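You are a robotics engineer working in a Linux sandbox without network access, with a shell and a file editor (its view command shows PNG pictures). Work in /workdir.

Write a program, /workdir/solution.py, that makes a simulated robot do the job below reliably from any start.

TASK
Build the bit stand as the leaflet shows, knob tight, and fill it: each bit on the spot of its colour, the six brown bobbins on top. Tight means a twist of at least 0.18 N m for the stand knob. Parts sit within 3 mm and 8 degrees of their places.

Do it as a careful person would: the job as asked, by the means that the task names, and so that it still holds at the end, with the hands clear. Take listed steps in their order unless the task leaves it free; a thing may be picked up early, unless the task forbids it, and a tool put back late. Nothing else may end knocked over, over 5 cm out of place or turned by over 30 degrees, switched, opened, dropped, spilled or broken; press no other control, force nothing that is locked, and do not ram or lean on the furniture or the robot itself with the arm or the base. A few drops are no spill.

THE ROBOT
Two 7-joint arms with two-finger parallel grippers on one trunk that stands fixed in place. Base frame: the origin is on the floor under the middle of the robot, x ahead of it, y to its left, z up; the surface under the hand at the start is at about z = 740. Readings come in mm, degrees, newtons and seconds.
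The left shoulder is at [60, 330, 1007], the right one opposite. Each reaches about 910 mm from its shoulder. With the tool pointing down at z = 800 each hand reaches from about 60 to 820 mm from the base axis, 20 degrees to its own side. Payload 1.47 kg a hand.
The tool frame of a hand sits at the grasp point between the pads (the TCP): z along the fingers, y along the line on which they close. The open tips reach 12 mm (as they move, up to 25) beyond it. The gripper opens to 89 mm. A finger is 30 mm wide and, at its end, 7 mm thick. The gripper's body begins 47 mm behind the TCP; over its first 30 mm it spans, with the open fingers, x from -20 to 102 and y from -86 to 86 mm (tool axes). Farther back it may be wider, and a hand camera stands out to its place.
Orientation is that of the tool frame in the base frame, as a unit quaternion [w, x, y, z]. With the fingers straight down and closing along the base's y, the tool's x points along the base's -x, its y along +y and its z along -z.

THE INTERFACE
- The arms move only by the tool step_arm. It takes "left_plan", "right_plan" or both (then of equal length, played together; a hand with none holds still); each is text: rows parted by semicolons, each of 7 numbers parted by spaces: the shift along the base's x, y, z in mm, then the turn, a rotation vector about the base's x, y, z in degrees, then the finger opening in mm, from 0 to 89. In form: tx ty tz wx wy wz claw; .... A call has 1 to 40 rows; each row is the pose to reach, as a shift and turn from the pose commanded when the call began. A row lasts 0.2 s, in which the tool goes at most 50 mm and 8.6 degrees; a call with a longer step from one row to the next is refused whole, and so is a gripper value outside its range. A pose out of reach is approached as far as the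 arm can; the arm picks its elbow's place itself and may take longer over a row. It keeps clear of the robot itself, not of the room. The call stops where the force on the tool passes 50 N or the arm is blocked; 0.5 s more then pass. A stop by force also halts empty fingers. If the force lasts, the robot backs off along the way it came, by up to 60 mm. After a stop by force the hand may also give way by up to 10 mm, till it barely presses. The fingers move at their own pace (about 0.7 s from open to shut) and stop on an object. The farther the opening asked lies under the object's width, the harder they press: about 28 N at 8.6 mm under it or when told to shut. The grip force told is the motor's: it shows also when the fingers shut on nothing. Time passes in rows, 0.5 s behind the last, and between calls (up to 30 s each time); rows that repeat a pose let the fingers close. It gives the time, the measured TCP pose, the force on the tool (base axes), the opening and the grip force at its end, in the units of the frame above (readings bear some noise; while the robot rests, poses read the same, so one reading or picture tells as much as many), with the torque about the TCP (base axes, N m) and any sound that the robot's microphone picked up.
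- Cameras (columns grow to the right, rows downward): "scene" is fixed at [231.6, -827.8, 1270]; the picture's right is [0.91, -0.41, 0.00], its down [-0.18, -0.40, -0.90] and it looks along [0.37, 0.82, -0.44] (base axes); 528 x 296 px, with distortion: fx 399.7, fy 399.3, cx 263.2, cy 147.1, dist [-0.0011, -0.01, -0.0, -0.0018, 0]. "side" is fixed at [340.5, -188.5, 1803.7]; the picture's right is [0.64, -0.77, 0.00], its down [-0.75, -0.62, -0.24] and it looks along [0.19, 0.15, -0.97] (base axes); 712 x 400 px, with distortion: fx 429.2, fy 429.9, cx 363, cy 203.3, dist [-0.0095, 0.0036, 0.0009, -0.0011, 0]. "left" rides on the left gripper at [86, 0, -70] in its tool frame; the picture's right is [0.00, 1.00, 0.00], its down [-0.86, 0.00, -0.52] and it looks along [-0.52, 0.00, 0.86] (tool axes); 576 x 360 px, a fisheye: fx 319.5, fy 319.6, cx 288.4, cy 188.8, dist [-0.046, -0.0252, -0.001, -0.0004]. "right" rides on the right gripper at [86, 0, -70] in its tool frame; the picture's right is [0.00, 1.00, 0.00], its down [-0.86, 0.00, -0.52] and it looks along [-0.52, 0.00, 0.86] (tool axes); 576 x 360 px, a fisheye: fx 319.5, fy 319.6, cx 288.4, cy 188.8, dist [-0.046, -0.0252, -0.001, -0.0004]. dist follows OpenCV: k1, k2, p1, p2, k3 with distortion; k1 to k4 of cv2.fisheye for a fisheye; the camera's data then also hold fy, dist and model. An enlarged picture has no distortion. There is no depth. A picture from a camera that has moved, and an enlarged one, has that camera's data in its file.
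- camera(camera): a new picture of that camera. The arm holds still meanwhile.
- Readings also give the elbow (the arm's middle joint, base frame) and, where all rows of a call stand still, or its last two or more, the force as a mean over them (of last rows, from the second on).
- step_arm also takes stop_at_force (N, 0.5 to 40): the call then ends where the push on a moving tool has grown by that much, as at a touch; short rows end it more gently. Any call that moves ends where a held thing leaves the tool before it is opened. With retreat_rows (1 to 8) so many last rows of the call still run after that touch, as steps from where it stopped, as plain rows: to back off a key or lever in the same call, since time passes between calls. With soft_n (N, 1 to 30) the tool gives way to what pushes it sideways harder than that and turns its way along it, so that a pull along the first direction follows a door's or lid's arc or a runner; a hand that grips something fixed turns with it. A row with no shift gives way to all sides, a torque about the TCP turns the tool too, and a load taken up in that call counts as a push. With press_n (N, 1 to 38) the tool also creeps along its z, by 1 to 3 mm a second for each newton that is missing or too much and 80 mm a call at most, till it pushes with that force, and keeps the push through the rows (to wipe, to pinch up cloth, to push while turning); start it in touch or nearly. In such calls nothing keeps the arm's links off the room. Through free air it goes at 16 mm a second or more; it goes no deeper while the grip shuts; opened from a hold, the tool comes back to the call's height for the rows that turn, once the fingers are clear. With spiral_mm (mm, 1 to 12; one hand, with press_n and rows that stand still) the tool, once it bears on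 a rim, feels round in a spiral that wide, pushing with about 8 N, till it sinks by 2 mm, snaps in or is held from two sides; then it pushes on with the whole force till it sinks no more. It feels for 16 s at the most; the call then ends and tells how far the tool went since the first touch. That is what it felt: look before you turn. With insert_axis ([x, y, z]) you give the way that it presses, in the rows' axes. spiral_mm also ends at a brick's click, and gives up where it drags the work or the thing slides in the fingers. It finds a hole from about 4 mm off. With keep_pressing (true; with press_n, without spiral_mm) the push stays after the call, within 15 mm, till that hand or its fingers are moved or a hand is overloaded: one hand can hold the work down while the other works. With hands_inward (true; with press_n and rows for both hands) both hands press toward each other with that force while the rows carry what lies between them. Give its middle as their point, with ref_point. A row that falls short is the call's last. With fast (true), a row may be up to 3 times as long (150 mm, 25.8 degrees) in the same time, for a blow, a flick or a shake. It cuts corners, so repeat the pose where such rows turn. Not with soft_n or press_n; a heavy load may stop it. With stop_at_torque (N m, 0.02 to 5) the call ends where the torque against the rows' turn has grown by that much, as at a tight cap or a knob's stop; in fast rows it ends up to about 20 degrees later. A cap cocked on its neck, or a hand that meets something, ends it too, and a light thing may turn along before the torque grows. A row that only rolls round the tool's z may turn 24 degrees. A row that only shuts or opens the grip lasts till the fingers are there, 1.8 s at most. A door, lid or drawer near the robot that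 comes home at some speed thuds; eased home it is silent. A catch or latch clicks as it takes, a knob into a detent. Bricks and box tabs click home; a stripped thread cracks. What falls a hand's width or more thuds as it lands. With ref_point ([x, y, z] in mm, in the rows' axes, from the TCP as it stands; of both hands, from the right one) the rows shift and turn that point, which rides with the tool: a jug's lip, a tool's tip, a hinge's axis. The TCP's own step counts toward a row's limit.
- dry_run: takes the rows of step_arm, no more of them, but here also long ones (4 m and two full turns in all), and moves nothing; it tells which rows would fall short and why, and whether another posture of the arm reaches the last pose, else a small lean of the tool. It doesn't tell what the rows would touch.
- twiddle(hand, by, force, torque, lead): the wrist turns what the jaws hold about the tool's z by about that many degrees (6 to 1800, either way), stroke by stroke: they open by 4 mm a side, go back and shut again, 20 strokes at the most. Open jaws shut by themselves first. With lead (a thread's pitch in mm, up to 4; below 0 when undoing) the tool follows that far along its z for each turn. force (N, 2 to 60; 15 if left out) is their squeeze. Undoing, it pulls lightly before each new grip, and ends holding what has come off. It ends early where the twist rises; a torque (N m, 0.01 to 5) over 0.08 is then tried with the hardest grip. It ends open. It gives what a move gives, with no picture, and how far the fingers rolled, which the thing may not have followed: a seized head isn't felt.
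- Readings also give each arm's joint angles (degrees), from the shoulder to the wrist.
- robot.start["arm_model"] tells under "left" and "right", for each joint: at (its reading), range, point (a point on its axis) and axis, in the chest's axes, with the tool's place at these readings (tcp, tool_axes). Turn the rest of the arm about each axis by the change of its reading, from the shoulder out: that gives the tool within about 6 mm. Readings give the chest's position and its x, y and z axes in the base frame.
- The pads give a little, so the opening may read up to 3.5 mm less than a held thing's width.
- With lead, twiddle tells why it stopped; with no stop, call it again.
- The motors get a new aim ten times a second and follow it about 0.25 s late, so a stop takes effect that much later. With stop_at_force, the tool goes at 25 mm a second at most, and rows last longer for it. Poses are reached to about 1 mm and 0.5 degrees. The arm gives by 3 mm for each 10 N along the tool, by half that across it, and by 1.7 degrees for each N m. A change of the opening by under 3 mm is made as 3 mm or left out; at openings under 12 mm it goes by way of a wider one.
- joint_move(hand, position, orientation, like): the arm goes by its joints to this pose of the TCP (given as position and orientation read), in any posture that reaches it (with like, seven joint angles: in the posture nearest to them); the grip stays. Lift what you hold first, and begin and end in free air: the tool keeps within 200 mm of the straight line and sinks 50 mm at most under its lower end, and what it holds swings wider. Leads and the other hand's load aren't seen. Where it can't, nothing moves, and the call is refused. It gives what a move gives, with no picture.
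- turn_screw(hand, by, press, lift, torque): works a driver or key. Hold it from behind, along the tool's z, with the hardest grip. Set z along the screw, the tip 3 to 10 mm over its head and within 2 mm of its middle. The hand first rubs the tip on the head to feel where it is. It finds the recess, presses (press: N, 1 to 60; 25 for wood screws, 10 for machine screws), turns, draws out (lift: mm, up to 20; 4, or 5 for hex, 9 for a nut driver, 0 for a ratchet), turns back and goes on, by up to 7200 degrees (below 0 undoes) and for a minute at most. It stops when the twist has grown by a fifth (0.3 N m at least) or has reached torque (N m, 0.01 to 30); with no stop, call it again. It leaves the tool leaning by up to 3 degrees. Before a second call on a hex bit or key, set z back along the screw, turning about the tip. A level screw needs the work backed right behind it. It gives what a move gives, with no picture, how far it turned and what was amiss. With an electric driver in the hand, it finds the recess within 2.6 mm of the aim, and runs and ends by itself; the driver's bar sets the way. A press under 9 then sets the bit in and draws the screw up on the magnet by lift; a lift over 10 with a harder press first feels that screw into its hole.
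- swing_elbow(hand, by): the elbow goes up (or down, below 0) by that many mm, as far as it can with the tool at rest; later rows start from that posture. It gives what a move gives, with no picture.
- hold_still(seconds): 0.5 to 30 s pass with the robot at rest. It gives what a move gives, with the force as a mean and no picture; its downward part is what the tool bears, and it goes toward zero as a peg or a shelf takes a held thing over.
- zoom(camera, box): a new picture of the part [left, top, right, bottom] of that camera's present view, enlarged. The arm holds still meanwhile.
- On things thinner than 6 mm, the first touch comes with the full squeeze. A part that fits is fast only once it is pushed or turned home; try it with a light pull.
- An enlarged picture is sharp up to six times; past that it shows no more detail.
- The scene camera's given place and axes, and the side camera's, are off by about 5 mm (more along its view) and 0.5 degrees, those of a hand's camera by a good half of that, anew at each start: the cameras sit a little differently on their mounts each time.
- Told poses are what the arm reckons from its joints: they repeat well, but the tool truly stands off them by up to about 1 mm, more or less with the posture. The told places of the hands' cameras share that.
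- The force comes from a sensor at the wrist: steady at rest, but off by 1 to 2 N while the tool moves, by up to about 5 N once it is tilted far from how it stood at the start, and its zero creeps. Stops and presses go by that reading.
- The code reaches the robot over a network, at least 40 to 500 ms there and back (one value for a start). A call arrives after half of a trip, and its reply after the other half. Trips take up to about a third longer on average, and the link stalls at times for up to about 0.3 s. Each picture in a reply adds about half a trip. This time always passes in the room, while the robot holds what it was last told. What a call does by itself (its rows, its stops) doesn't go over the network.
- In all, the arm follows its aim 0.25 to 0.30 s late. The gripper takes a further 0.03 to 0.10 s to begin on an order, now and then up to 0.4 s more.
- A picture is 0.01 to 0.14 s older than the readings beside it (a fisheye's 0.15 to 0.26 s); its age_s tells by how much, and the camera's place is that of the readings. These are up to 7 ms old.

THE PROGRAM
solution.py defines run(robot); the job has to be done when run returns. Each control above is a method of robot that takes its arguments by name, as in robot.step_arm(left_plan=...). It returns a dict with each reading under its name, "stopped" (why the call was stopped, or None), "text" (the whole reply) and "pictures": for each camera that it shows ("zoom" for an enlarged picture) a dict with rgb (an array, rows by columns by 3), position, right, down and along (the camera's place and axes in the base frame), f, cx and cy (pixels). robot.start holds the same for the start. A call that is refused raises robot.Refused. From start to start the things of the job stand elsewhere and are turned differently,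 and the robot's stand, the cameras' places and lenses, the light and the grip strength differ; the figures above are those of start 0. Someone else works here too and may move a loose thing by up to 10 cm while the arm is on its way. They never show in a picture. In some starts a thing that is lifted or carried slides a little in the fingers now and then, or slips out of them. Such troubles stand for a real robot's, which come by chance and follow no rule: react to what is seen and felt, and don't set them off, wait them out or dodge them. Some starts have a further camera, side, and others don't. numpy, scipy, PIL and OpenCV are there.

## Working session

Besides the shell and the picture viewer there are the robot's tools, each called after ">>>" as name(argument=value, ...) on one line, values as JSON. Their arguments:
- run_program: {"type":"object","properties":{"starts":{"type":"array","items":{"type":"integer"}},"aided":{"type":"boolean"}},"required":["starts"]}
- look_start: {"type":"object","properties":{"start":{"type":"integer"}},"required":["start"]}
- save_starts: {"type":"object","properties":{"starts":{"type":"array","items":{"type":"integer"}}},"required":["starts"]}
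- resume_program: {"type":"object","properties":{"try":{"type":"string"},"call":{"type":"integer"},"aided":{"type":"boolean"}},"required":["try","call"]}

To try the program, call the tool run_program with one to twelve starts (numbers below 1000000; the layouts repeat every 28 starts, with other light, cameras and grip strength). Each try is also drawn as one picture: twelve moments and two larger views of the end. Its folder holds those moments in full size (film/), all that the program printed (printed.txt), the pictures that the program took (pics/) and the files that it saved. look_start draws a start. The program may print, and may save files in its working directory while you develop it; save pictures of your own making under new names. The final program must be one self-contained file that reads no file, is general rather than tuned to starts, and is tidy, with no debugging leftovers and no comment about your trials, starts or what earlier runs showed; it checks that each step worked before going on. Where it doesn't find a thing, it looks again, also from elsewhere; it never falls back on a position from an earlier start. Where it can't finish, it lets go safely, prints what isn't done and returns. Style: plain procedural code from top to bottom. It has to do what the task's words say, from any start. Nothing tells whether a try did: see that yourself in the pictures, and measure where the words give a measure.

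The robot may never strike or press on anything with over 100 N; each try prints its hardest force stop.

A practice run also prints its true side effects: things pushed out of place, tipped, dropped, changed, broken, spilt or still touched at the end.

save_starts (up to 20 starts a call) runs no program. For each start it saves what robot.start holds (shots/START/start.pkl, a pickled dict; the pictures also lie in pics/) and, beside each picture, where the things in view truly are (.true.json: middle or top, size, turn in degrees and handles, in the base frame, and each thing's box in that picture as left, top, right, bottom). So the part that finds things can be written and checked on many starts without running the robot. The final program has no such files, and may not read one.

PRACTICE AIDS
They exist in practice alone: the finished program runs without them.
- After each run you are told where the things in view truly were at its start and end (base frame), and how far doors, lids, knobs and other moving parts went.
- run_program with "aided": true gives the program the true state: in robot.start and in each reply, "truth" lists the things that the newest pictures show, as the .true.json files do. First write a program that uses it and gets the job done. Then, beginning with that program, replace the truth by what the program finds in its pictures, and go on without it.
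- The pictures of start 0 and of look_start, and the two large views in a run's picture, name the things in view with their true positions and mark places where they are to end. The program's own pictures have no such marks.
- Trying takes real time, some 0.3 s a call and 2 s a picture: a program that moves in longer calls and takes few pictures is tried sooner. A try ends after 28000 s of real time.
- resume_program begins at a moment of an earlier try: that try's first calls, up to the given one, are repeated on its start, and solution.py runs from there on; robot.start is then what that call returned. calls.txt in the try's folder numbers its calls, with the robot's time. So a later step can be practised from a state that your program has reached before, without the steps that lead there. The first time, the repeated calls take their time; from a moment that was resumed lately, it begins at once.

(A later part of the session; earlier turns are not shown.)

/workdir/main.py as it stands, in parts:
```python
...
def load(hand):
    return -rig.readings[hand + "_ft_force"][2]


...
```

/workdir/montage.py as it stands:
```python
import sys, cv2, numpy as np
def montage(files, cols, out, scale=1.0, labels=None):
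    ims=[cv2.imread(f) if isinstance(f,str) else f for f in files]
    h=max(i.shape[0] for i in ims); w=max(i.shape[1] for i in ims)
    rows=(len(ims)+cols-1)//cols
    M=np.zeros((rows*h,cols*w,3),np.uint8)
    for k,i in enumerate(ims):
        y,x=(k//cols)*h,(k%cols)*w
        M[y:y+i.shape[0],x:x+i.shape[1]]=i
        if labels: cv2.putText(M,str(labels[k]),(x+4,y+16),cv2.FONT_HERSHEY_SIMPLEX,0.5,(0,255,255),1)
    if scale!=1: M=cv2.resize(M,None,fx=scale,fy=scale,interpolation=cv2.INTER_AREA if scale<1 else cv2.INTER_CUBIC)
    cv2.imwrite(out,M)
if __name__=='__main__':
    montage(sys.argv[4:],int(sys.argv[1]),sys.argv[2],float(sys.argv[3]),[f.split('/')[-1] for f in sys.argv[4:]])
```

```bash
cd /workdir && sed -n 271,520p src/h_act.py
```

```text
    distance = length(flat(point - view.eye))
    nearer = [part for part in fitted() if part.kind in HEADS and length(flat(part.p - view.eye)) < distance]
    return [body for part in nearer for body in bodies(part)]


def sight_mouth(view, mouth):
    """A socket's mouth as the view shows it near the given place, or None if it is hidden."""
    ways = freedom((0.7, 0.7, 0), axes=frame(mouth - view.eye))
    screens = bodies(held_part(view)) + bits_before(view, mouth)
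    mouth, _, score = fit([view], socket_shape(-SOCKET_HEIGHT * UP), mouth, np.eye(3), ways, screens, (1, 0.3))
    return mouth if score > 0.45 else None


def sight_socket(job):
    """From high over the socket: brings the held bit's tip just over its mouth; gives that mouth and the line of sight."""
    hand, on_tier = rig.grip.hand, job.kind == "brown"
    first = look(hand, mouth_of(seat_of(job)) + 25 * UP, 150)
    check_grip(first, *side_view())
    base = sight_stand([first], on_tier, world.base)
    steer(placed(base, mouth_of(job)) + 6 * UP, stop_at_force=4)
    view = look(hand, placed(base, mouth_of(job)) + 18 * UP, 80)
    check_grip(view, screens=bits_before(view, held_tip()))
    sight_tip([first, view])
    expected = placed(sight_stand([first, view], on_tier, base), mouth_of(job))
    mouth = sight_mouth(view, expected)
    mouth = expected if mouth is None else mouth
    return mouth, (mouth - view.eye) / length(flat(mouth - view.eye))


def push_in(mouth):
    """Lowers the bit slowly and yieldingly, so that the socket's funnel can guide it; tells how deep its tip got."""
    sunk = (mouth - held_tip())[2]
    for _ in range(4):
        depth, stride = (9, 0.4) if sunk < 5 else (19, 1.2)
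        gain = feel_down(rig.grip.hand, depth - sunk, force=9, stride=stride, soft_n=1.5)
        sunk = (mouth - held_tip())[2]
        if not 0.8 < sunk < SOCKET_HEIGHT - 0.5 or gain < 0.3:
            break
    return sunk


def beside_socket(mouth):
    """Whether the held bit is seen to pass behind the socket's far rim or before its brass wall."""
    view = look(rig.grip.hand, mouth, 50)
    mouth = sight_mouth(view, mouth)
    if mouth is None:
        return False
    middle = project(view, mouth + grid([-2.5, 0, 2.5], [-8, -4, 0, 3]).reshape(-1, 2) @ np.array([view.axes[0], UP]))
    if any(covers(hull(view, body), middle).any() for body in bits_before(view, mouth)):
        return False
    sight = (mouth - view.eye) / length(flat(mouth - view.eye))

    def strips(asides, heights):
        return seen_at(view, mouth + grid(asides, heights) @ np.array([np.cross(UP, sight), UP]))
    rim = np.arange(-1.5 * sight[2], 0.5 - 4.9 * sight[2], 0.1)
    crossing = length((strips([-0.4, 0, 0.4], rim + 0.25) - strips([-0.4, 0, 0.4], rim - 0.25)).mean(0)).max()
    left, centre, right = tint(view, strips([-2.8, 0, 2.8], np.arange(-8, -3.4, 0.5)))[..., 1].mean(1)
    return min(left, right) < -0.35 and (crossing > 0.45 or centre > min(left, right) + 0.35)


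def insert_bit(job, R):
    """Steers the held bit's tip over its socket by sight and pushes it home; gives its seat as it was sighted.
    After a miss, the height at which the tip struck tells how far it is off along the line of sight."""
    hand, amends = rig.grip.hand, 0.0
    travel(hand, *upright_at(mouth_of(seat_of(job)) + SIGHTING * UP, R))
    for aim in AIMS:
        mouth, sight = sight_socket(job)
        if length(flat(mouth - held_tip())) < 2.5:
            for _ in range(2):
                if length(flat(mouth + (aim + amends) * sight - held_tip())) > 0.6:
                    steer(mouth + (aim + amends) * flat(sight) + 4 * UP)
            idle = load(hand)
            sunk = push_in(mouth)
            if (sunk > 5 and not beside_socket(mouth)) or not comes_away(hand, idle):
                return changed(job, p=mouth - mouth_of(job) + job.p, R=np.eye(3))
            surplus = sunk - SOCKET_HEIGHT * (sunk > 5)
            amends = np.clip(surplus / -sight[2], -2.5, 2.5) * (abs(surplus) < 2.2)
        nudge(hand, (mouth + SIGHTING * UP - held_tip())[2] * UP)
    raise Setback(f"the {job.name} does not go into its socket")


def find_rod(job, R):
    """Sights the top of the rod from two sides, past the held part; gives where it is."""
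    hand, top = rig.grip.hand, world.base.p + ROD_HEIGHT * UP
    p, R = upright_at(top + 22 * UP, R)
    stations = p - unit(flat(R[:, 0])) * (55 if job.kind == "tier" else 10) + np.outer([-50, -25, 0, 25, 50], R[:, 1])
    stations = stations[postures(hand, stations, np.array([R] * 5))[1] > 5][:4]
    if len(stations) < 2:
        raise Setback("the rod cannot be sighted from here")
    travel(hand, stations[0], R)
    views = [look(hand, top - 25 * UP, 90)]
    glide(hand, stations[-1], R)
    views.append(look(hand, top - 25 * UP, 90))
    parts = [changed(part, p=part.p - world.base.p) for part in fitted() if part.kind in SEATS]
    shape = ROD_SHAPE + [(body, 4) for part in parts for body in bodies(part)[:2]]
    foot, _, score = fit(views, shape, world.base.p, np.eye(3), freedom((2.5, 2.5, 1)), bodies(held_part(views[-1])))
    if score < 0.35:
        raise Surprise("the stand is not where it was")
    world.base.p = at_height(foot, world.base.p[2])
    return foot + ROD_HEIGHT * UP


def set_on_rod(job, R):
    """Brings the held part's hole down over the top of the rod; gives where that top is."""
    top = find_rod(job, R)
    steer(top + 15 * UP)
    check_grip()
    steer(top + 6 * UP)
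    if length(flat(top - held_tip())) > 0.5:
        steer(top + 5 * UP)
    feel_down(rig.grip.hand, 20)
    return top


def slide_down_rod(job, R):
    hand, top = rig.grip.hand, set_on_rod(job, R)
    if (top - held_tip())[2] < 5:
        play(hand, np.zeros((2, 6)), press_n=8, spiral_mm=5, insert_axis=[0, 0, -1])
    if (top - held_tip())[2] < 5:
        raise Surprise(f"the {job.name} does not go onto the rod")
    seat = changed(job, p=top - ROD_HEIGHT * UP + job.p, R=held_part().R)
    feel_down(hand, (held_part().p - seat.p)[2] + 2, force=6, soft_n=4)
    return seat


def run_down(hand, seat):
    """Turns the knob till it stands its torque without giving any more; tells whether it came to that."""
    rig.grip = None
    for _ in range(7):
        reply = command("twiddle", hand=hand, by=1800, force=15, torque=KNOB_TORQUE, lead=THREAD_PITCH)
        rig.claw[hand], seat.p = opening(hand), at_height(pose(hand)[0], seat.p[2])
        if "torque" not in (reply["stopped"] or ""):
            knob = opening(hand) > girth("knob") and seen_in_seat([look_at(hand, seat)], seat)
            if not knob:
                raise Surprise("the knob is not on the rod")
            nudge(hand, np.clip((knob.p - pose(hand)[0])[2] + 13, -5, 0) * UP)
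        elif abs(reply["fingers rolled"]) < 10:
            return True
    return False


def tighten(job, seat):
    """Screws the gripped knob tight while the other hand holds the base."""
    hand, helper = rig.grip.hand, other(rig.grip.hand)
    p, R = plan_steadying(helper)
    rig.busy = hand
    ready(helper, 0)
    travel(helper, p - STAND_OFF * R[:, 2], R)
    try:
        glide(helper, p, stop_at_force=4)
        feel_down(helper, 10)
        play(helper, np.zeros((4, 6)), press_n=14, insert_axis=[0, 0, -1], keep_pressing=True)
        world.stand_known = False
        job.tight = run_down(hand, seat)
    finally:
        nudge(helper, 6 * UP)
        glide(helper, p - STAND_OFF * R[:, 2])
        park(helper)
        rig.busy = None


def screw_on_knob(job, R):
    seat = changed(job, p=set_on_rod(job, R) - ROD_HEIGHT * UP + job.p, R=np.eye(3))
    if abs(rig.grip.p[0]) > 1.5:
        knob = release()
        take_hold(knob, knob.hand, grip_of("knob", 0, 17 * UP))
    tighten(job, seat)
    return seat


def seen_in_seat(views, seat, highest=10):
    """The part as the views show it at its seat or up to this much above, or None if it is not there."""
    ways = np.vstack([freedom((0.6, 0.6, 2.5)), freedom(turns=(1.5, 1.5, 5 * (seat.kind == "tier")))])
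    screens = [solid([(-1, 4.9), (SOCKET_HEIGHT, 4.9)]) + lower_end(seat)] * (seat.kind in HEADS)
    screens += [body for part in fitted() if part.step > max(seat.step, 1) for body in bodies(part)]
    fits = [refit(views, changed(seat, p=seat.p + lift * UP), ways, screens) for lift in np.arange(0, highest + 1, 5)]
    seen = max(fits, key=lambda part: part.score)
    borne_out = seen.score > 0.53 or (seen.score > 0.44 and (seat.kind == "tier" or mean_credit(views, seen) > 0.38))
    return seen if borne_out and length(flat(seen.p - seat.p)) < 3 and seen.p[2] > seat.p[2] - 6 else None


def lined_up(view):
    """The view, shifted so that it shows the base just where that is known to be."""
    seen, _, score = fit([view], BASE_SHAPE, world.base.p, world.base.R, freedom((1.5, 1.5, 0)), screens_in(view))
    return changed(view, eye=view.eye + (world.base.p - seen) * (score > 0.45))


def inspect(job):
    """Looks from above whether the job's part is at or above its seat."""
    seat = seat_of(job)
    highest = ROD_HEIGHT - SEATS[job.kind] if job.kind in SEATS else SOCKET_HEIGHT
    return seen_in_seat([lined_up(view) for view in stereo(seat.p, 170)], seat, highest)


def accept(job, seen, seat):
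    """Counts the job as done if its part was seen right down in its seat."""
    job.done = bool(seen) and seen.p[2] < seat.p[2] + 2 and (job.kind != "knob" or job.tight)
    if job.done:
        world.last_seen = None
        if job.kind == "tier":
            turn_tier(seen.R)
    return job.done


def leave_in_seat(job, seat, hand):
    """Lets go of the part and looks whether it sits in its place."""
    if rig.grip:
        release()
    nudge(hand, 25 * UP)
    seen = seen_in_seat([look_at(hand, seat)], seat)
    rise(hand)
    if not accept(job, seen, seat):
        raise Surprise(f"the {job.name} is not right in its place")


def press_home(job, part, hand, grip):
    """Grips a part that stands high in its place, or a knob that is not tight, and finishes the work."""
    seat = changed(job, p=at_height(part.p, seat_of(job).p[2]), R=part.R)
    take_hold(part, hand, grip)
    try:
        if job.kind == "knob":
            tighten(job, seat)
        else:
            feel_down(hand, (part.p - seat.p)[2] + 7, force=min(9 + 3 * job.setbacks, 20), soft_n=3)
    finally:
        if rig.grip:
            release()
    leave_in_seat(job, seat, hand)


def fit_part(job):
    """Puts the held part in its place on the stand."""
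    hand = rig.grip.hand
    way = {"spacer": slide_down_rod, "tier": slide_down_rod, "knob": screw_on_knob}.get(job.kind, insert_bit)
    for attempts_left in (2, 1, 0):
        merit, _, R = best_fitting(hand, job, rig.grip)
        if merit == -np.inf:
            raise Setback(f"the {job.name} cannot be fitted as it is held")
        job.tried = True
        try:
            seat = way(job, R)
        except Surprise as surprise:
            if not (attempts_left and rig.grip):
                raise
            print(f"{job.name}: {surprise}")
            find_stand()
        else:
            return leave_in_seat(job, seat, hand)
```

```bash
cd /workdir && cat dev_solution.py && cat dev.py && cat opt.json && cat build.py && cat tmp/ed.py
```

```text
import sys; sys.path.insert(0,"/workdir")
from trial import run
"dev harness: logs calls, keeps views"
import sys,os,time,pickle,traceback
import numpy as np,cv2
import main as M
from off import draw,rgb_of
np.set_printoptions(precision=2,suppress=True,linewidth=220)
class Cut(BaseException): pass
class Proxy:
    def __init__(s,r): s._r=r; s.start=r.start; s.Refused=r.Refused; s.n=0; s.verbose=True; s.deadline=1e18
    def __getattr__(s,name):
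        f=getattr(s._r,name)
        def g(**k):
            t=time.time(); s.n+=1
            if t>s.deadline: raise Cut('time')
            try: r=f(**k)
            except s.Refused as e:
                print(f'   #{s.n} {name} REFUSED {e}'); s.n-=1; raise
            h=k.get('hand') or k.get('camera') or ('left' if 'left_plan' in k else 'right' if 'right_plan' in k else None)
            if name not in('zoom','hold_still','camera','dry_run') and s.verbose:
                o={a:b for a,b in k.items() if a not in('hand','left_plan','right_plan','orientation','like','position')}
                n=k[h+'_plan'].count(';')+1 if name=='step_arm' else ''
                print(f"   #{s.n} {name} {h[0]}{n} {o or ''} t{r['t']:.0f} p{np.array(r[h+'_position'])} w{r[h+'_grip_width']} g{r[h+'_gripper_force']} F{np.array(r[h+'_ft_force'])} M{r[h+'_moment'][2]} J{np.array(r[h+'_joint angles']).round().astype(int)}",('STOP '+str(r['stopped'])) if r['stopped'] else '', '|'.join(l for l in r['text'].split('\n') if not l.startswith(('left_','right_','t:','chest','stopped','stops so','hardest')) and 'joints allow' not in l)[:400])
            return r
        return g
def begin(robot):
    tag=os.path.basename(os.getcwd())
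    sys.stdout=open('log.txt','w',buffering=1)
    return Proxy(robot)
def keep(name,im):
    os.makedirs('dbg',exist_ok=True); keep.n=getattr(keep,'n',0)+1
    cv2.imwrite(f'dbg/{keep.n:03d}_{name}.jpg',im,[cv2.IMWRITE_JPEG_QUALITY,90])
NAME={'barrel stone':'pink','bullet stone':'orange','ball stone':'blue','cup stone':'green','saucer stone':'grey','felt cone':'white','rubber point':'black','bristle wheel':'yellow','flap wheel':'red','buffing wheel':'purple','sanding bobbin':'brown'}
def true_pose(t):
    a=np.radians(t['yaw']-90); tl=np.radians(t['tilt']); z=np.array([np.cos(a)*np.sin(tl),np.sin(a)*np.sin(tl),np.cos(tl)])
    return np.array(t['centre'])-z*t['size'][2]/2,M.frame(z)
def truths(s):
    import glob,json
    seen={}
    for f in glob.glob(f'/workdir/shots/{s}/**/*.true.json',recursive=True):
        d=json.load(open(f))
        for t in (d if isinstance(d,list) else d['things']): seen[t['name'],tuple(t['centre'])]=t
    return list(seen.values())
def start_no(): return int(os.path.basename(os.getcwd()).split('start')[1].split('_')[0])
{"real":6500,"setbacks":18}
import glob
open('/workdir/main.py','w').write(''.join(open(f).read() for f in sorted(glob.glob('/workdir/src/[a-z]_*.py'))))
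def sub(f,a,b,n=1):
    s=open(f'/workdir/src/{f}.py').read(); assert s.count(a)>=1,(f,a[:60]); assert n==0 or s.count(a)==n,(f,a[:60],s.count(a)); open(f'/workdir/src/{f}.py','w').write(s.replace(a,b))
def cut(f,name,new):
    "replace a top-level def"
    import re
    s=open(f'/workdir/src/{f}.py').read(); m=re.search(r'^def '+name+r'\(.*?(?=^\S|\Z)',s,re.S|re.M); assert m,name
    body=m[0]; tail=body[len(body.rstrip('\n')):]
    open(f'/workdir/src/{f}.py','w').write(s[:m.start()]+((new.strip('\n')+tail) if new else '')+s[m.end():])
```

```bash
cd /workdir && cat off.py lg.py seq.py zz.py fin.py; ls runs | tail -40; cat runs/028_start26/printed.txt; echo; cat runs/028_start27/printed.txt
```

```text
"offline helpers"
import pickle,numpy as np,cv2,time
import main as M
from main import *
from montage import montage
np.set_printoptions(precision=2,suppress=True,linewidth=200)
def fake(s=0):
    st=pickle.load(open(f'/workdir/shots/{s}/start.pkl','rb')); connect(Record(start=st,Refused=KeyError)); return st
def rgb_of(view,g=0.7): return np.clip((np.clip(np.exp(view.image)-12,0,255)[...,::-1]/255.)**g*255,0,255).astype(np.uint8).copy()
def draw(view,shape,p,R,im=None,col=(0,255,0),screens=()):
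    if im is None: im=rgb_of(view)
    X,N=outline(view,shape,p,R,screens)
    for u,v in project(view,X): cv2.circle(im,(int(round(u)),int(round(v))),0,col,-1)
    return im

import glob,json,re
from PIL import Image
def rundir(tag): return sorted(glob.glob(f'/workdir/runs/{tag.split("_")[0].zfill(3)}_start{tag.split("_")[1]}*'))[0]
def restore(tag,n):
    d=rundir(tag); ks=sorted(int(f.split('/')[-1][:-4]) for f in glob.glob(d+'/state/*.pkl')); k=max([k for k in ks if k<=n] or ks[:1])
    w,r=pickle.load(open(f'{d}/state/{k}.pkl','rb')); world.bumps=[]; vars(world).update(w); vars(rig).update(r)
def picture(tag,n,hand,width):
    zs=[int(l.split()[0]) for l in open(rundir(tag)+'/calls.txt') if l.split()[-1]=='zoom']; fs=sorted(glob.glob(rundir(tag)+'/pics/*_zoom.json'),key=lambda f:int(f.split('/')[-1].split('_')[0]))
    f=fs[zs.index(n)][:-5]; pic=json.load(open(f+'.json')); pic['rgb']=np.array(Image.open(f+'.png').convert('RGB'))
    rig.readings[hand+'_grip_width']=width; v=view_of(pic,hand); v.n=n; return v
def nums(s): return np.array(s.split(),float)
def sheet(ims,W=320,labels=None,out='/workdir/tmp/m.png'):
    ims=[cv2.resize(im,None,fx=W/max(im.shape[:2]),fy=W/max(im.shape[:2]),interpolation=cv2.INTER_AREA) for im in ims]; montage(ims,min(len(ims),1280//W),out,1,labels)
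"lg.py run_start lo hi : compact log between calls"
import sys,glob,re
d=sorted(glob.glob(f'/workdir/runs/{sys.argv[1].split("_")[0].zfill(3)}_start{sys.argv[1].split("_")[1]}*'))[0]
rs=[tuple(map(int,a.split('-'))) for a in sys.argv[2:]]; n=0
for l in open(d+'/log.txt'):
    m=re.match(r'\s+#(\d+)',l)
    if m: n=int(m[1])
    if any(a<=n<=b for a,b in rs):
        l=re.sub(r'\w+ joints allow.*?\]','',l); l=re.sub(r'; the commanded pose is now.*','',l); l=re.sub(r'\s+',' ',l).replace('[ ','[').replace('step_arm','sa').replace('joint_move','jm').replace('stop_at_force','saf').replace('stopped in row','row').replace('the force on the tool changed by as much as was asked','touch')
        l=re.sub(r'\((left|right) hand\)','',l)
        print(l[:260])
"compact call sequence with camera places: seq.py 28_26 a-b"
import sys
from off import *
d=rundir(sys.argv[1]); a,b=map(int,sys.argv[2].split('-')); L=[l.split() for l in open(d+'/calls.txt')]; zs=[int(l[0]) for l in L if l[-1]=='zoom']
fs=sorted(glob.glob(d+'/pics/*_zoom.json'),key=lambda f:int(f.split('/')[-1].split('_')[0]))
prev=a-1
for n,f in zip(zs,fs):
    if a<=n<=b:
        j=json.load(open(f)); print(n,''.join(l[-1][0] for l in L[prev:n-1]).replace('h',''),int(j['f']),*np.round(j['position']).astype(int),end=' | '); prev=n
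"montage of raw zoom pictures by call number: zz.py 28_46 a-b [step]"
import sys,os
from off import *
tag=sys.argv[1]; d=rundir(tag)
zs=[int(l.split()[0]) for l in open(d+'/calls.txt') if l.split()[-1]=='zoom']
fs=sorted(glob.glob(d+'/pics/*_zoom.png'),key=lambda f:int(f.split('/')[-1].split('_')[0]))
sel=[]
for r in sys.argv[2:]:
    r,*st=r.split('/'); a,b=map(int,r.split('-')); sel+=[i for i,n in enumerate(zs) if a<=n<=b][::int(st[0]) if st else 1]
print(len(zs),len(fs),len(sel))
ims=[np.clip((cv2.imread(fs[i])/255.)**.7*255,0,255).astype(np.uint8) for i in sel]
sheet(ims,int(os.environ.get('W',256)),[str(zs[i]) for i in sel])
"last review picture of each try of a run, cropped: fin.py 28"
import sys
from off import *
ims=[];labs=[]
for d in sorted(glob.glob(f'/workdir/runs/{sys.argv[1].zfill(3)}_start*'),key=lambda d:int(d.split('start')[-1])):
    fs=sorted(glob.glob(d+'/pics/*_zoom.png'),key=lambda f:int(f.split('/')[-1].split('_')[0]))
    im=cv2.imread(fs[-1]); h,w=im.shape[:2]; k=.2
    im=im[int(h*k):int(h*(1-k)),int(w*k):int(w*(1-k))]
    ims.append(np.clip((im/255.)**.7*255,0,255).astype(np.uint8)); labs.append(d.split('start')[-1])
    print(labs[-1],[l.split()[0]+':'+l.split()[1] for l in open(d+'/calls.txt') if 'twiddle' in l])
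sheet(ims,320,labs)
024_start21
024_start22
024_start23
024_start24
024_start25
026_start14
026_start15
026_start16
026_start17
026_start18
026_start19
026_start20
026_start21
026_start22
026_start23
027_start14
027_start15
027_start16
027_start17
027_start18
027_start19
027_start20
027_start21
027_start22
027_start23
027_start24
027_start25
028_start26
028_start27
028_start40
028_start41
028_start42
028_start43
028_start44
028_start45
028_start46
028_start47
028_start48
028_start49
029_start46
white bit: the white bit does not go into its socket

white bit: the white part is not where it was
white bit: the white bit does not go into its socket
white bit: the white bit does not go into its socket
spacer: the spacer is not right in its place
knob: the knob is not right in its place
brown bobbin: the brown part cannot be put down as it is held
setting it down as it is: the brown part cannot be put down as it is held
brown bobbin: the brown part is hemmed in
brown bobbin: the brown part is hemmed in
```

```bash
cd /workdir && cat trial.py; cat t73.py
```

```text
"dev wrapper around main: logs, keeps annotated pictures and a pickle of state per call"
import sys; sys.path.insert(0,'/workdir')
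from dev import *
import dev, main as M, copy
import json
OPT=json.load(open('/workdir/opt.json'))
MAIN=[None]
def nice(x):
    if isinstance(x,M.Record): return '<'+' '.join(f'{k}={nice(v) if k!="R" else nice(v[:,2])}' for k,v in vars(x).items() if k in('kind','p','R','score','lean','touch','hand'))+'>'
    if isinstance(x,(list,tuple)): return '['+', '.join(nice(v) for v in x[:8])+']'
    if isinstance(x,float): return '%.2f'%x
    if isinstance(x,np.ndarray) and x.shape==(3,3): return 'z'+str(x[:,2])
    return str(x)
def hook(robot):
    depth=[0]; pend=[]
    def flush():
        while pend:
            v,name=pend.pop(0); keep(name,v.dbg); del v.dbg
    look0=M.look
    def look(hand,target,span,**k):
        v=look0(hand,target,span,**k); v.n=robot.n; v.box=[rgb_of(v)]; v.name=f'{robot.n:04d}_{sys._getframe(1).f_code.co_name}'; save(v); return v
    def save(v):
        os.makedirs('dbg',exist_ok=True); cv2.imwrite(f'dbg/{v.name}.jpg',v.box[0],[cv2.IMWRITE_JPEG_QUALITY,85])
    M.look=look
    fit0=M.fit
    def fit(views,shape,p,R,ways,screens=(),scales=(1,.3,.1)):
        r=fit0(views,shape,p,R,ways,screens,scales); who=sys._getframe(1).f_code.co_name
        if who=='refit': who=sys._getframe(2).f_code.co_name
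        if who not in('detect','find_tier','measure_tier','<genexpr>','seen_in_seat','find_slab','find_leaflet'):
            print(f'      fit {who} n{[v.n for v in views][-3:]} d{r[0]-p} t{M.turn_between(R,r[1])} s{r[2]:.2f}')
            v=views[-1]; v.k=getattr(v,'k',0)+1; draw(v,shape,r[0],r[1],v.box[0],[(0,255,0),(0,0,255),(255,255,0),(255,0,255)][(v.k-1)%4],screens); save(v)
        return r
    M.fit=fit
    def wrap(name,after=None):
        f=getattr(M,name)
        def g(*a,**k):
            t=time.time(); r=f(*a,**k); 
            if after: after(r,a,time.time()-t)
            return r
        setattr(M,name,g)
    def stock(r,a,t):
        print(f'   stock {t:.1f}s',' '.join(f'{p.kind}{p.score*100:.0f}@{p.p[0]:.0f},{p.p[1]:.0f},{p.p[2]:.0f}/{p.R[2,2]:.1f}' for p in r if p.score>.55))
        for v in a[0]:
            for p in r:
                if p.score>.55: draw(v,M.SHAPES[p.kind],p.p,p.R,v.box[0])
            save(v)
    wrap('take_stock',stock)
    wrap('plan_fitting',lambda r,a,t:print(f'   plan_fitting {t:.1f}s',nice(a[0]),nice(r)))
    wrap('plan_shifting',lambda r,a,t:print(f'   plan_shifting {t:.1f}s',nice(r)))
    wrap('seen_in_seat',lambda r,a,t:print('      seat',a[1].kind,r and (r.p-a[1].p,round(r.score,2))) or r and [ (draw(v,M.SHAPES[r.kind],r.p,r.R,v.box[0]),save(v)) for v in a[0]])
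    wrap('check_grip',lambda r,a,t:print('      grip',nice(M.rig.grip)))
    wrap('calibrate_on_base',lambda r,a,t:print('   cal',a[0],M.rig.offset[a[0]],M.rig.wood[a[0]],r))
    f0=M.feel_down
    def feel_down(*a,**k):
        r=f0(*a,**k); L=sys._getframe(1).f_locals
        if 'mouth' in L: print('      sunk',L['mouth']-M.held_tip())
        return r
    M.feel_down=feel_down
    w0=M.work_on
    def work_on(job):
        print(f'=== {job.name} call {robot.n} t{M.rig.readings["t"]:.0f} real {time.time()-T0:.0f} cpu {time.process_time():.0f}')
        os.makedirs('state',exist_ok=True); pickle.dump((vars(M.world),{k:v for k,v in vars(M.rig).items() if k in('offset','wood','claw','grip','busy')}),open(f'state/{robot.n}.pkl','wb'))
        try: return w0(job)
        except M.Setback: raise
        except Exception: print('BUG',traceback.format_exc()); raise
    M.work_on=work_on
    wrap('beside_socket',lambda r,a,t:print('      beside',r))
    s0=M.sight_tip
    def sight_tip(views):
        b=M.lower_end(M.rig.grip); s0(views); print('      tip',M.lower_end(M.rig.grip)-b)
    M.sight_tip=sight_tip
    r0=M.review
    def review():
        print(f'=== review call {robot.n}'); r0()
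    M.review=review
    wrap('unseat_for',lambda r,a,t:print(f'   unseat_for {t:.1f}s',r))
    wrap('plan_shove',lambda r,a,t:print(f'   plan_shove {t:.1f}s',nice(r)))
    drops=OPT.get('drops',{}).get(str(start_no()),[]); i0=M.insert_bit
    def insert_bit(job,R):
        k=sum(j.done for j in M.world.jobs)
        if k in drops:
            drops.remove(k); hand=M.rig.grip.hand; m=M.mouth_of(M.seat_of(job))
            M.travel(hand,*M.upright_at(m+M.SIGHTING*M.UP+.35*M.flat(M.world.base.p-m),R))
            print('TEST DROP'); M.set_claw(hand,M.rig.grip.width+12); M.set_claw(hand,0)
        return i0(job,R)
    M.insert_bit=insert_bit
    l0=M.let_go; count=[0]
    def let_go():
        count[0]+=1; l0()
        if count[0]>=OPT.get('setbacks',12): raise Cut('too many setbacks')
    M.let_go=let_go
    robot.deadline=T0+OPT.get('real',3000)
def staged(what,kind=None):
    "stage a hard case, then run the job for it"
    import numpy as np
    W=M.world
    def lay(part,places,leans,drop):
        best=None
        for hand in M.HANDS:
            for merit,grip,p,R in M.grasps(hand,part,leans):
                m,q,Q=M.best_resting(hand,places,grip,part)
                if m>-np.inf and (best is None or m+merit>best[0]): best=(m+merit,hand,grip,p,R,q,Q)
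        _,hand,grip,p,R,q,Q=best
        M.pick(M.hover_over(part,hand,grip,p,R),hand,grip); M.forget(part)
        _,q,Q=M.best_resting(hand,places,M.rig.grip)
        M.travel(hand,q,Q); M.release(); M.set_claw(hand,grip.width+drop); M.nudge(hand,-70*Q[:,2]); M.rise(hand); print('STAGED',q,Q[:,2])
    def do_jobs():
        W.last_seen=None
        if what=='tier':
            M.pursue(M.job_of('spacer')); part=M.locate('tier'); spots,_=M.free_spots(part)
            Rs=M.spin(np.arange(0,360,30))@M.turn([0,103,0])
            rows=[(-i,M.at_height(s,M.ground(s)+48),R@M.spin(r)) for i,s in enumerate(spots[:4]) for R in Rs for r in (0,180)]
            lay(part,tuple(map(np.array,zip(*rows))),[40,45,50,-40,-45,-50],65); job=M.job_of('tier'); job.setbacks=1
        elif what=='tierdrop':
            M.pursue(M.job_of('spacer')); job=M.job_of('tier'); f0=M.find_rod
            def find_rod(job,R):
                M.find_rod=f0; hand=M.rig.grip.hand; p,R=M.upright_at(W.base.p+(M.ROD_HEIGHT+22)*M.UP,R)
                M.travel(hand,p-kind*M.unit(M.flat(R[:,0])),R); print('TEST DROP'); M.set_claw(hand,30); M.set_claw(hand,0); raise M.Setback('dropped')
            M.find_rod=find_rod
        else:
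            part=M.locate(kind); y=W.leaflet.p[1]+OPT['gutter_y'].get(str(start_no()),100)
            edge=W.mat.p[0]+155; print('gutter',edge,W.leaflet.p)
            rows=[(0,np.array([(edge+W.leaflet.p[0])/2+1,y,W.table+z]),M.frame([0,k,0],M.UP)@M.spin(r)) for z in (24,30) for k in(-1,1) for r in range(0,360,15)]
            lay(part,tuple(map(np.array,zip(*rows))),M.CARRYING_LEANS,6); job=M.job_of(kind)
        last=W.last_seen
        while not job.done and job.rounds<M.MOST_ROUNDS:
            p0=M.work_on
            def w(job): 
                if not job.rounds>1: W.last_seen=last
                return p0(job)
            M.work_on=w; M.pursue(job); M.work_on=p0
        raise Cut('test over: done=%s'%job.done)
    M.do_jobs=do_jobs
def resume(robot,tag,n):
    import off
    now=robot.start; robot.n=n; c0=M.connect
    def connect(r):
        r.start=pickle.load(open(f'/workdir/shots/{tag.split("_")[1]}/start.pkl','rb')); c0(r); M.rig.readings.update(now)
    M.connect=connect; M.get_bearings=lambda: off.restore(tag,n)
def run(robot):
    global T0; T0=time.time()
    robot=begin(robot); hook(robot)
    if str(start_no()) in OPT.get('tests',{}): staged(*OPT['tests'][str(start_no())])
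    if OPT.get('resume'): resume(robot,*OPT['resume'])
    try: (MAIN[0] or M.run)(robot)
    except (Exception,Cut): print(traceback.format_exc())
    print(f'END calls {robot.n} real {time.time()-T0:.0f} cpu {time.process_time():.0f}')
from off import *
ims=[];labs=[]
for d in sorted(glob.glob('runs/02[247]_start*')):
    n=None; sunk=None; k=0
    for l in open(d+'/log.txt'):
        m=re.match(r'\s+#(\d+) zoom',l)
        if m: n=int(m.group(1))
        m=re.match(r'\s+sunk \[(.*)\]',l)
        if m: sunk=float(m.group(1).split()[2])
        if l.startswith('==='): k=0
        if l.strip()=='beside True':
            k+=1
            if d.endswith('024_start15') and k>1: continue
            f=glob.glob(f'{d}/dbg/{n:04d}_*'); ims.append(cv2.imread(f[0])); labs.append(f'{d[6:8]}_{d[-2:]} {n} {sunk:.1f}')
print(len(ims)); sheet(ims,213,labs)
```

```bash
cd /workdir && for d in runs/028_start*; do echo "== $d: $(wc -l < $d/calls.txt) calls, t=$(tail -1 $d/calls.txt)"; cat $d/printed.txt | cut -c1-120 | head -12; done
```

```text
== runs/028_start26: 1285 calls, t=1285 2757.6 s joint_move
white bit: the white bit does not go into its socket
== runs/028_start27: 1556 calls, t=1556 3357.0 s joint_move
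white bit: the white part is not where it was
white bit: the white bit does not go into its socket
white bit: the white bit does not go into its socket
spacer: the spacer is not right in its place
knob: the knob is not right in its place
brown bobbin: the brown part cannot be put down as it is held
setting it down as it is: the brown part cannot be put down as it is held
brown bobbin: the brown part is hemmed in
brown bobbin: the brown part is hemmed in
== runs/028_start40: 1125 calls, t=1125 2280.5 s joint_move
white bit: the part slipped out of the fingers
knob: the left hand did not get where it was sent
== runs/028_start41: 1159 calls, t=1159 2815.0 s joint_move
tier: the tier is not right in its place
== runs/028_start42: 1120 calls, t=1120 2253.3 s joint_move
== runs/028_start43: 1135 calls, t=1135 2371.8 s joint_move
white bit: the right hand met something on its way
white bit: the right hand met something on its way
the right hand did not get where it was sent
== runs/028_start44: 1139 calls, t=1139 2386.9 s joint_move
grey bit: the grey part is not where it was
== runs/028_start45: 1180 calls, t=1180 2875.1 s joint_move
blue bit: the blue bit does not go into its socket
blue bit: the blue part has turned in the fingers
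white bit: the left arm was stopped on its way: stopped (left hand): the held thing left the tool; the commanded pose is
== runs/028_start46: 3317 calls, t=3317 5965.8 s joint_move
knob: the knob is not on the rod
knob: no loose knob part is in sight
knob: no loose knob part is in sight
knob: no loose knob part is in sight
knob: the left arm was stopped on its way: stopped (left hand): the arm was blocked (hand on something outside); the com
knob: no loose knob part is in sight
knob: no loose knob part is in sight
knob: no loose knob part is in sight
knob: no loose knob part is in sight
knob: no loose knob part is in sight
knob: no loose knob part is in sight
knob: no loose knob part is in sight
== runs/028_start47: 1198 calls, t=1198 2497.6 s joint_move
tier: the tier is not right in its place
brown bobbin: the part slipped out of the fingers
brown bobbin: the part slipped out of the fingers
== runs/028_start48: 1072 calls, t=1072 2237.8 s joint_move
knob: the knob is not right in its place
== runs/028_start49: 1147 calls, t=1147 2394.2 s joint_move
knob: the left hand did not get where it was sent
```

```bash
cd /workdir && python seq.py 28_26 330-620 | fold -w 250
```

```text
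331  629 762 182 1085 | 334 j 629 762 411 1085 | 337 j 629 542 413 1086 | 340 j 1284 620 228 1086 | 343 j 1264 629 367 1085 | 353 sjsssssj 1262 634 227 1086 | 356 j 1264 642 367 1085 | 361 sjs 1146 678 302 922 | 367 ssss 951 680 303 940 | 379 sjjssss
ssj 1325 356 23 1086 | 383 jj 1325 400 165 1085 | 388 sjs 1285 392 105 911 | 394 ssss 1034 396 108 929 | 399 sjs 551 742 134 891 | 400  1968 420 -598 1039 | 403 s 1002 740 132 855 | 408 sss 1655 740 131 836 | 413 sss 565 741 132 894 | 414  1968 420 -
598 1039 | 417 s 1004 740 130 858 | 422 sss 1655 741 132 837 | 427 sss 561 741 132 893 | 428  1971 420 -598 1039 | 431 s 1017 740 131 858 | 436 sss 1657 740 130 836 | 441 sss 552 740 129 894 | 442  1968 420 -598 1039 | 445 s 1016 740 132 858 | 451 ss
ss 1685 743 132 838 | 456 sss 574 743 132 895 | 457  1968 420 -598 1039 | 460 s 1016 741 130 859 | 464 ss 1655 742 129 838 | 469 sss 559 742 129 895 | 470  1968 420 -598 1039 | 473 s 1016 741 130 860 | 478 sss 1655 742 131 838 | 483 sss 567 741 132 8
95 | 484  1968 420 -598 1039 | 487 s 1015 741 130 859 | 492 sss 1625 740 128 838 | 508 ssssjssssssjjj 981 628 -48 1085 | 511 j 981 697 87 1086 | 514 j 1325 345 -63 1085 | 517 j 1345 416 76 1086 | 522 sjs 1266 407 27 908 | 528 ssss 1047 407 26 927 | 5
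33 sjs 514 728 131 883 | 534  1983 420 -598 1039 | 537 s 948 728 131 846 | 542 sss 1564 729 132 826 | 546 ss 1171 729 132 851 | 551 ssj 1284 538 78 1085 | 554 j 1284 586 208 1085 | 561 sjjjs 1162 540 140 920 | 567 ssjs 1197 537 141 919 | 573 ssss 989
 537 141 937 | 579 sjjs 509 578 135 897 | 580  2043 419 599 1039 | 583 s 918 581 136 862 | 588 sss 1495 579 137 841 | 593 sss 1134 580 137 869 | 598 sjj 1264 662 194 1085 | 601 j 1262 678 332 1085 | 606 sjs 1233 675 274 919 | 612 ssss 988 673 275 936
 | 618 sjjs 473 726 166 876 | 620 s 2008 419 -599 1038 | 
```

```bash
cd /workdir && W=320 python zz.py 28_26 388-417 528-546
```

```text
279 279 15
```

View /workdir/tmp/m.png

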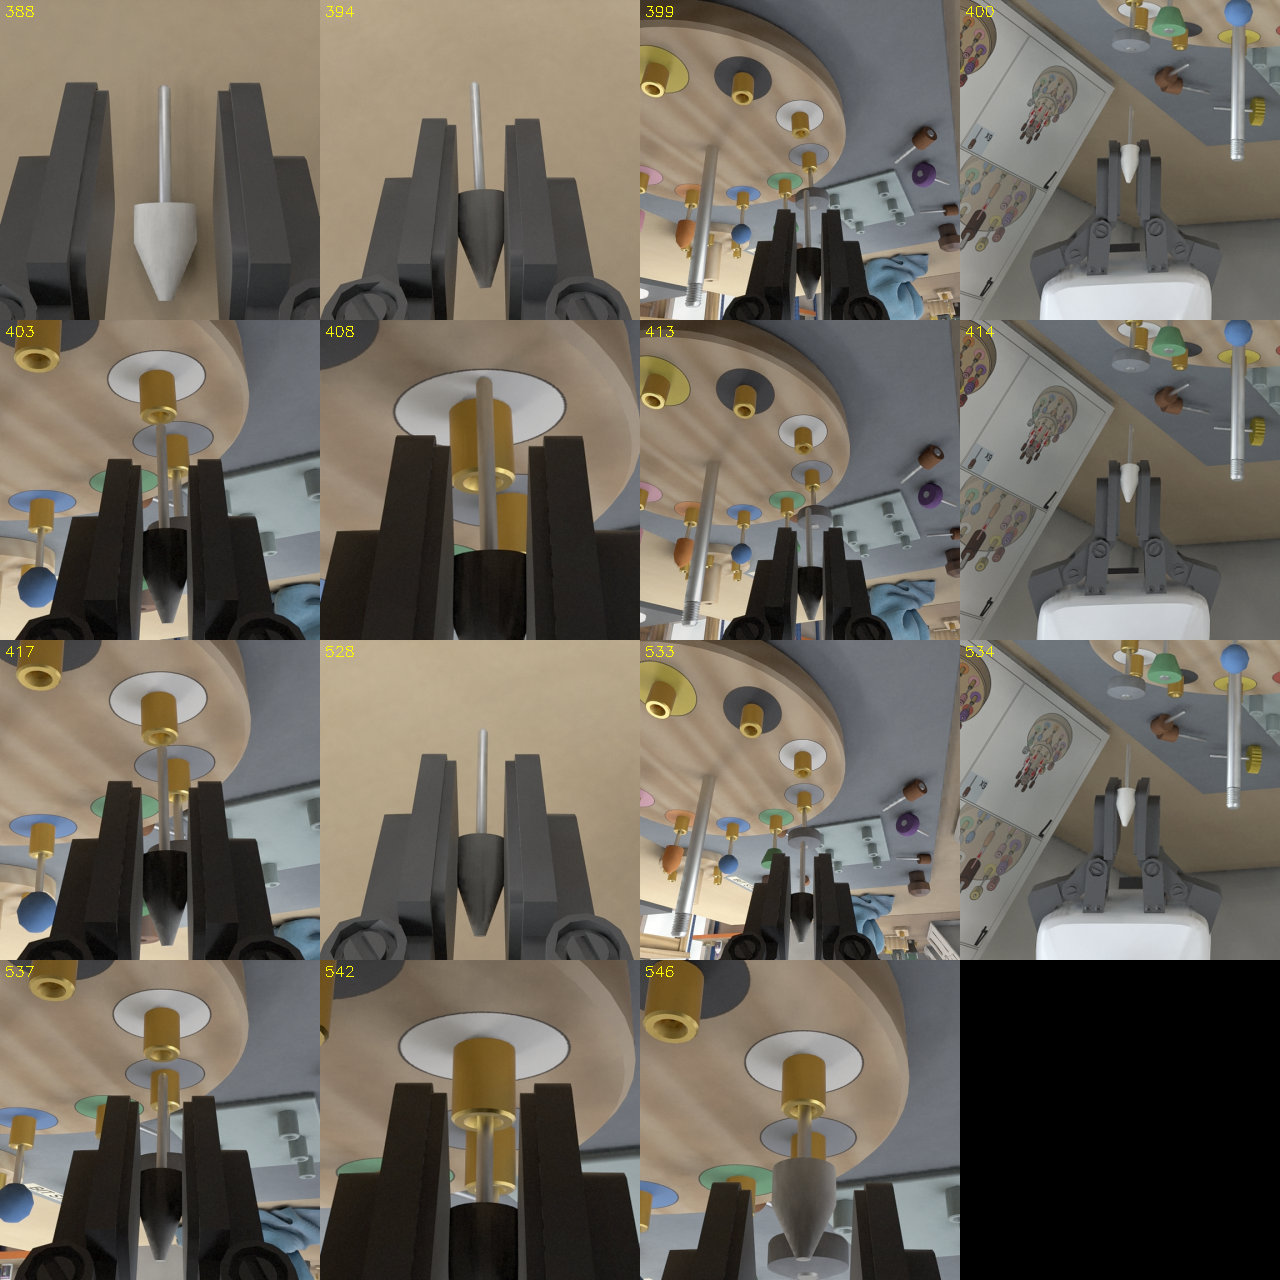

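```bash
cd /workdir && python - <<'E'
import json,glob
f=glob.glob('shots/0/**/*.true.json',recursive=True)[0]
d=json.load(open(f)); L=d if isinstance(d,list) else d['things']
for t in L[:6]: print(t)
print([t for t in L if 'felt' in t['name']])
E
cat probe.py | head -40; ls shots
```

```text
{'name': 'bit stand base', 'centre': [615.0, -40.0, 809.0], 'size': [180.0, 180.0, 120.0], 'yaw': -90.0, 'tilt': 0, 'foot_top_z': [749.0, 869.0], 'box': [351, 151, 423, 222]}
{'name': 'barrel stone', 'centre': [554.0, 76.0, 757.0], 'size': [16.0, 16.0, 43.0], 'yaw': 167.0, 'tilt': 90, 'foot_top_z': [749.0, 765.0], 'box': [330, 168, 342, 183]}
{'name': 'bullet stone', 'centre': [590.0, 103.0, 759.0], 'size': [13.0, 13.0, 48.0], 'yaw': -130.0, 'tilt': 90, 'foot_top_z': [753.0, 766.0], 'box': [329, 157, 347, 163]}
{'name': 'ball stone', 'centre': [751.0, 193.0, 754.0], 'size': [16.0, 16.0, 44.0], 'yaw': -73.0, 'tilt': 79, 'foot_top_z': [742.0, 766.0], 'box': [346, 90, 355, 103]}
{'name': 'cup stone', 'centre': [734.0, -34.0, 755.0], 'size': [19.0, 19.0, 42.0], 'yaw': -76.0, 'tilt': 79, 'foot_top_z': [741.0, 768.0], 'box': [408, 145, 418, 159]}
{'name': 'saucer stone', 'centre': [683.0, 159.0, 760.0], 'size': [22.0, 22.0, 41.0], 'yaw': -172.0, 'tilt': 90, 'foot_top_z': [749.0, 771.0], 'box': [337, 113, 351, 125]}
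[{'name': 'felt cone', 'centre': [725.0, 283.0, 756.0], 'size': [14.0, 14.0, 48.0], 'yaw': 85.0, 'tilt': 90, 'foot_top_z': [749.0, 763.0], 'box': [313, 77, 327, 89]}]
s=robot.start
hand=max(('left','right'),key=lambda h:s[h+'_position'][2]); helper='left' if hand=='right' else 'right'
def show(r):
    print(r['t'],hand,r[hand+'_position'],r[hand+'_ft_force'],helper,r[helper+'_position'],r[helper+'_ft_force'],r.get('stopped'),r.get('fingers rolled'),[ (t.get('name'),t.get('middle')) for t in r.get('truth',[]) if 'base' in str(t.get('name'))])
show(s)
r=robot.twiddle(hand=hand,by=1800,force=15,torque=0.26,lead=1.5); show(r); print(r['text'])
show(robot.camera(camera='scene'))
0
1
10
11
12
13
14
15
16
17
18
19
2
20
21
22
23
24
25
28
29
3
30
31
32
33
34
35
36
37
38
39
4
5
6
7
8
9
```

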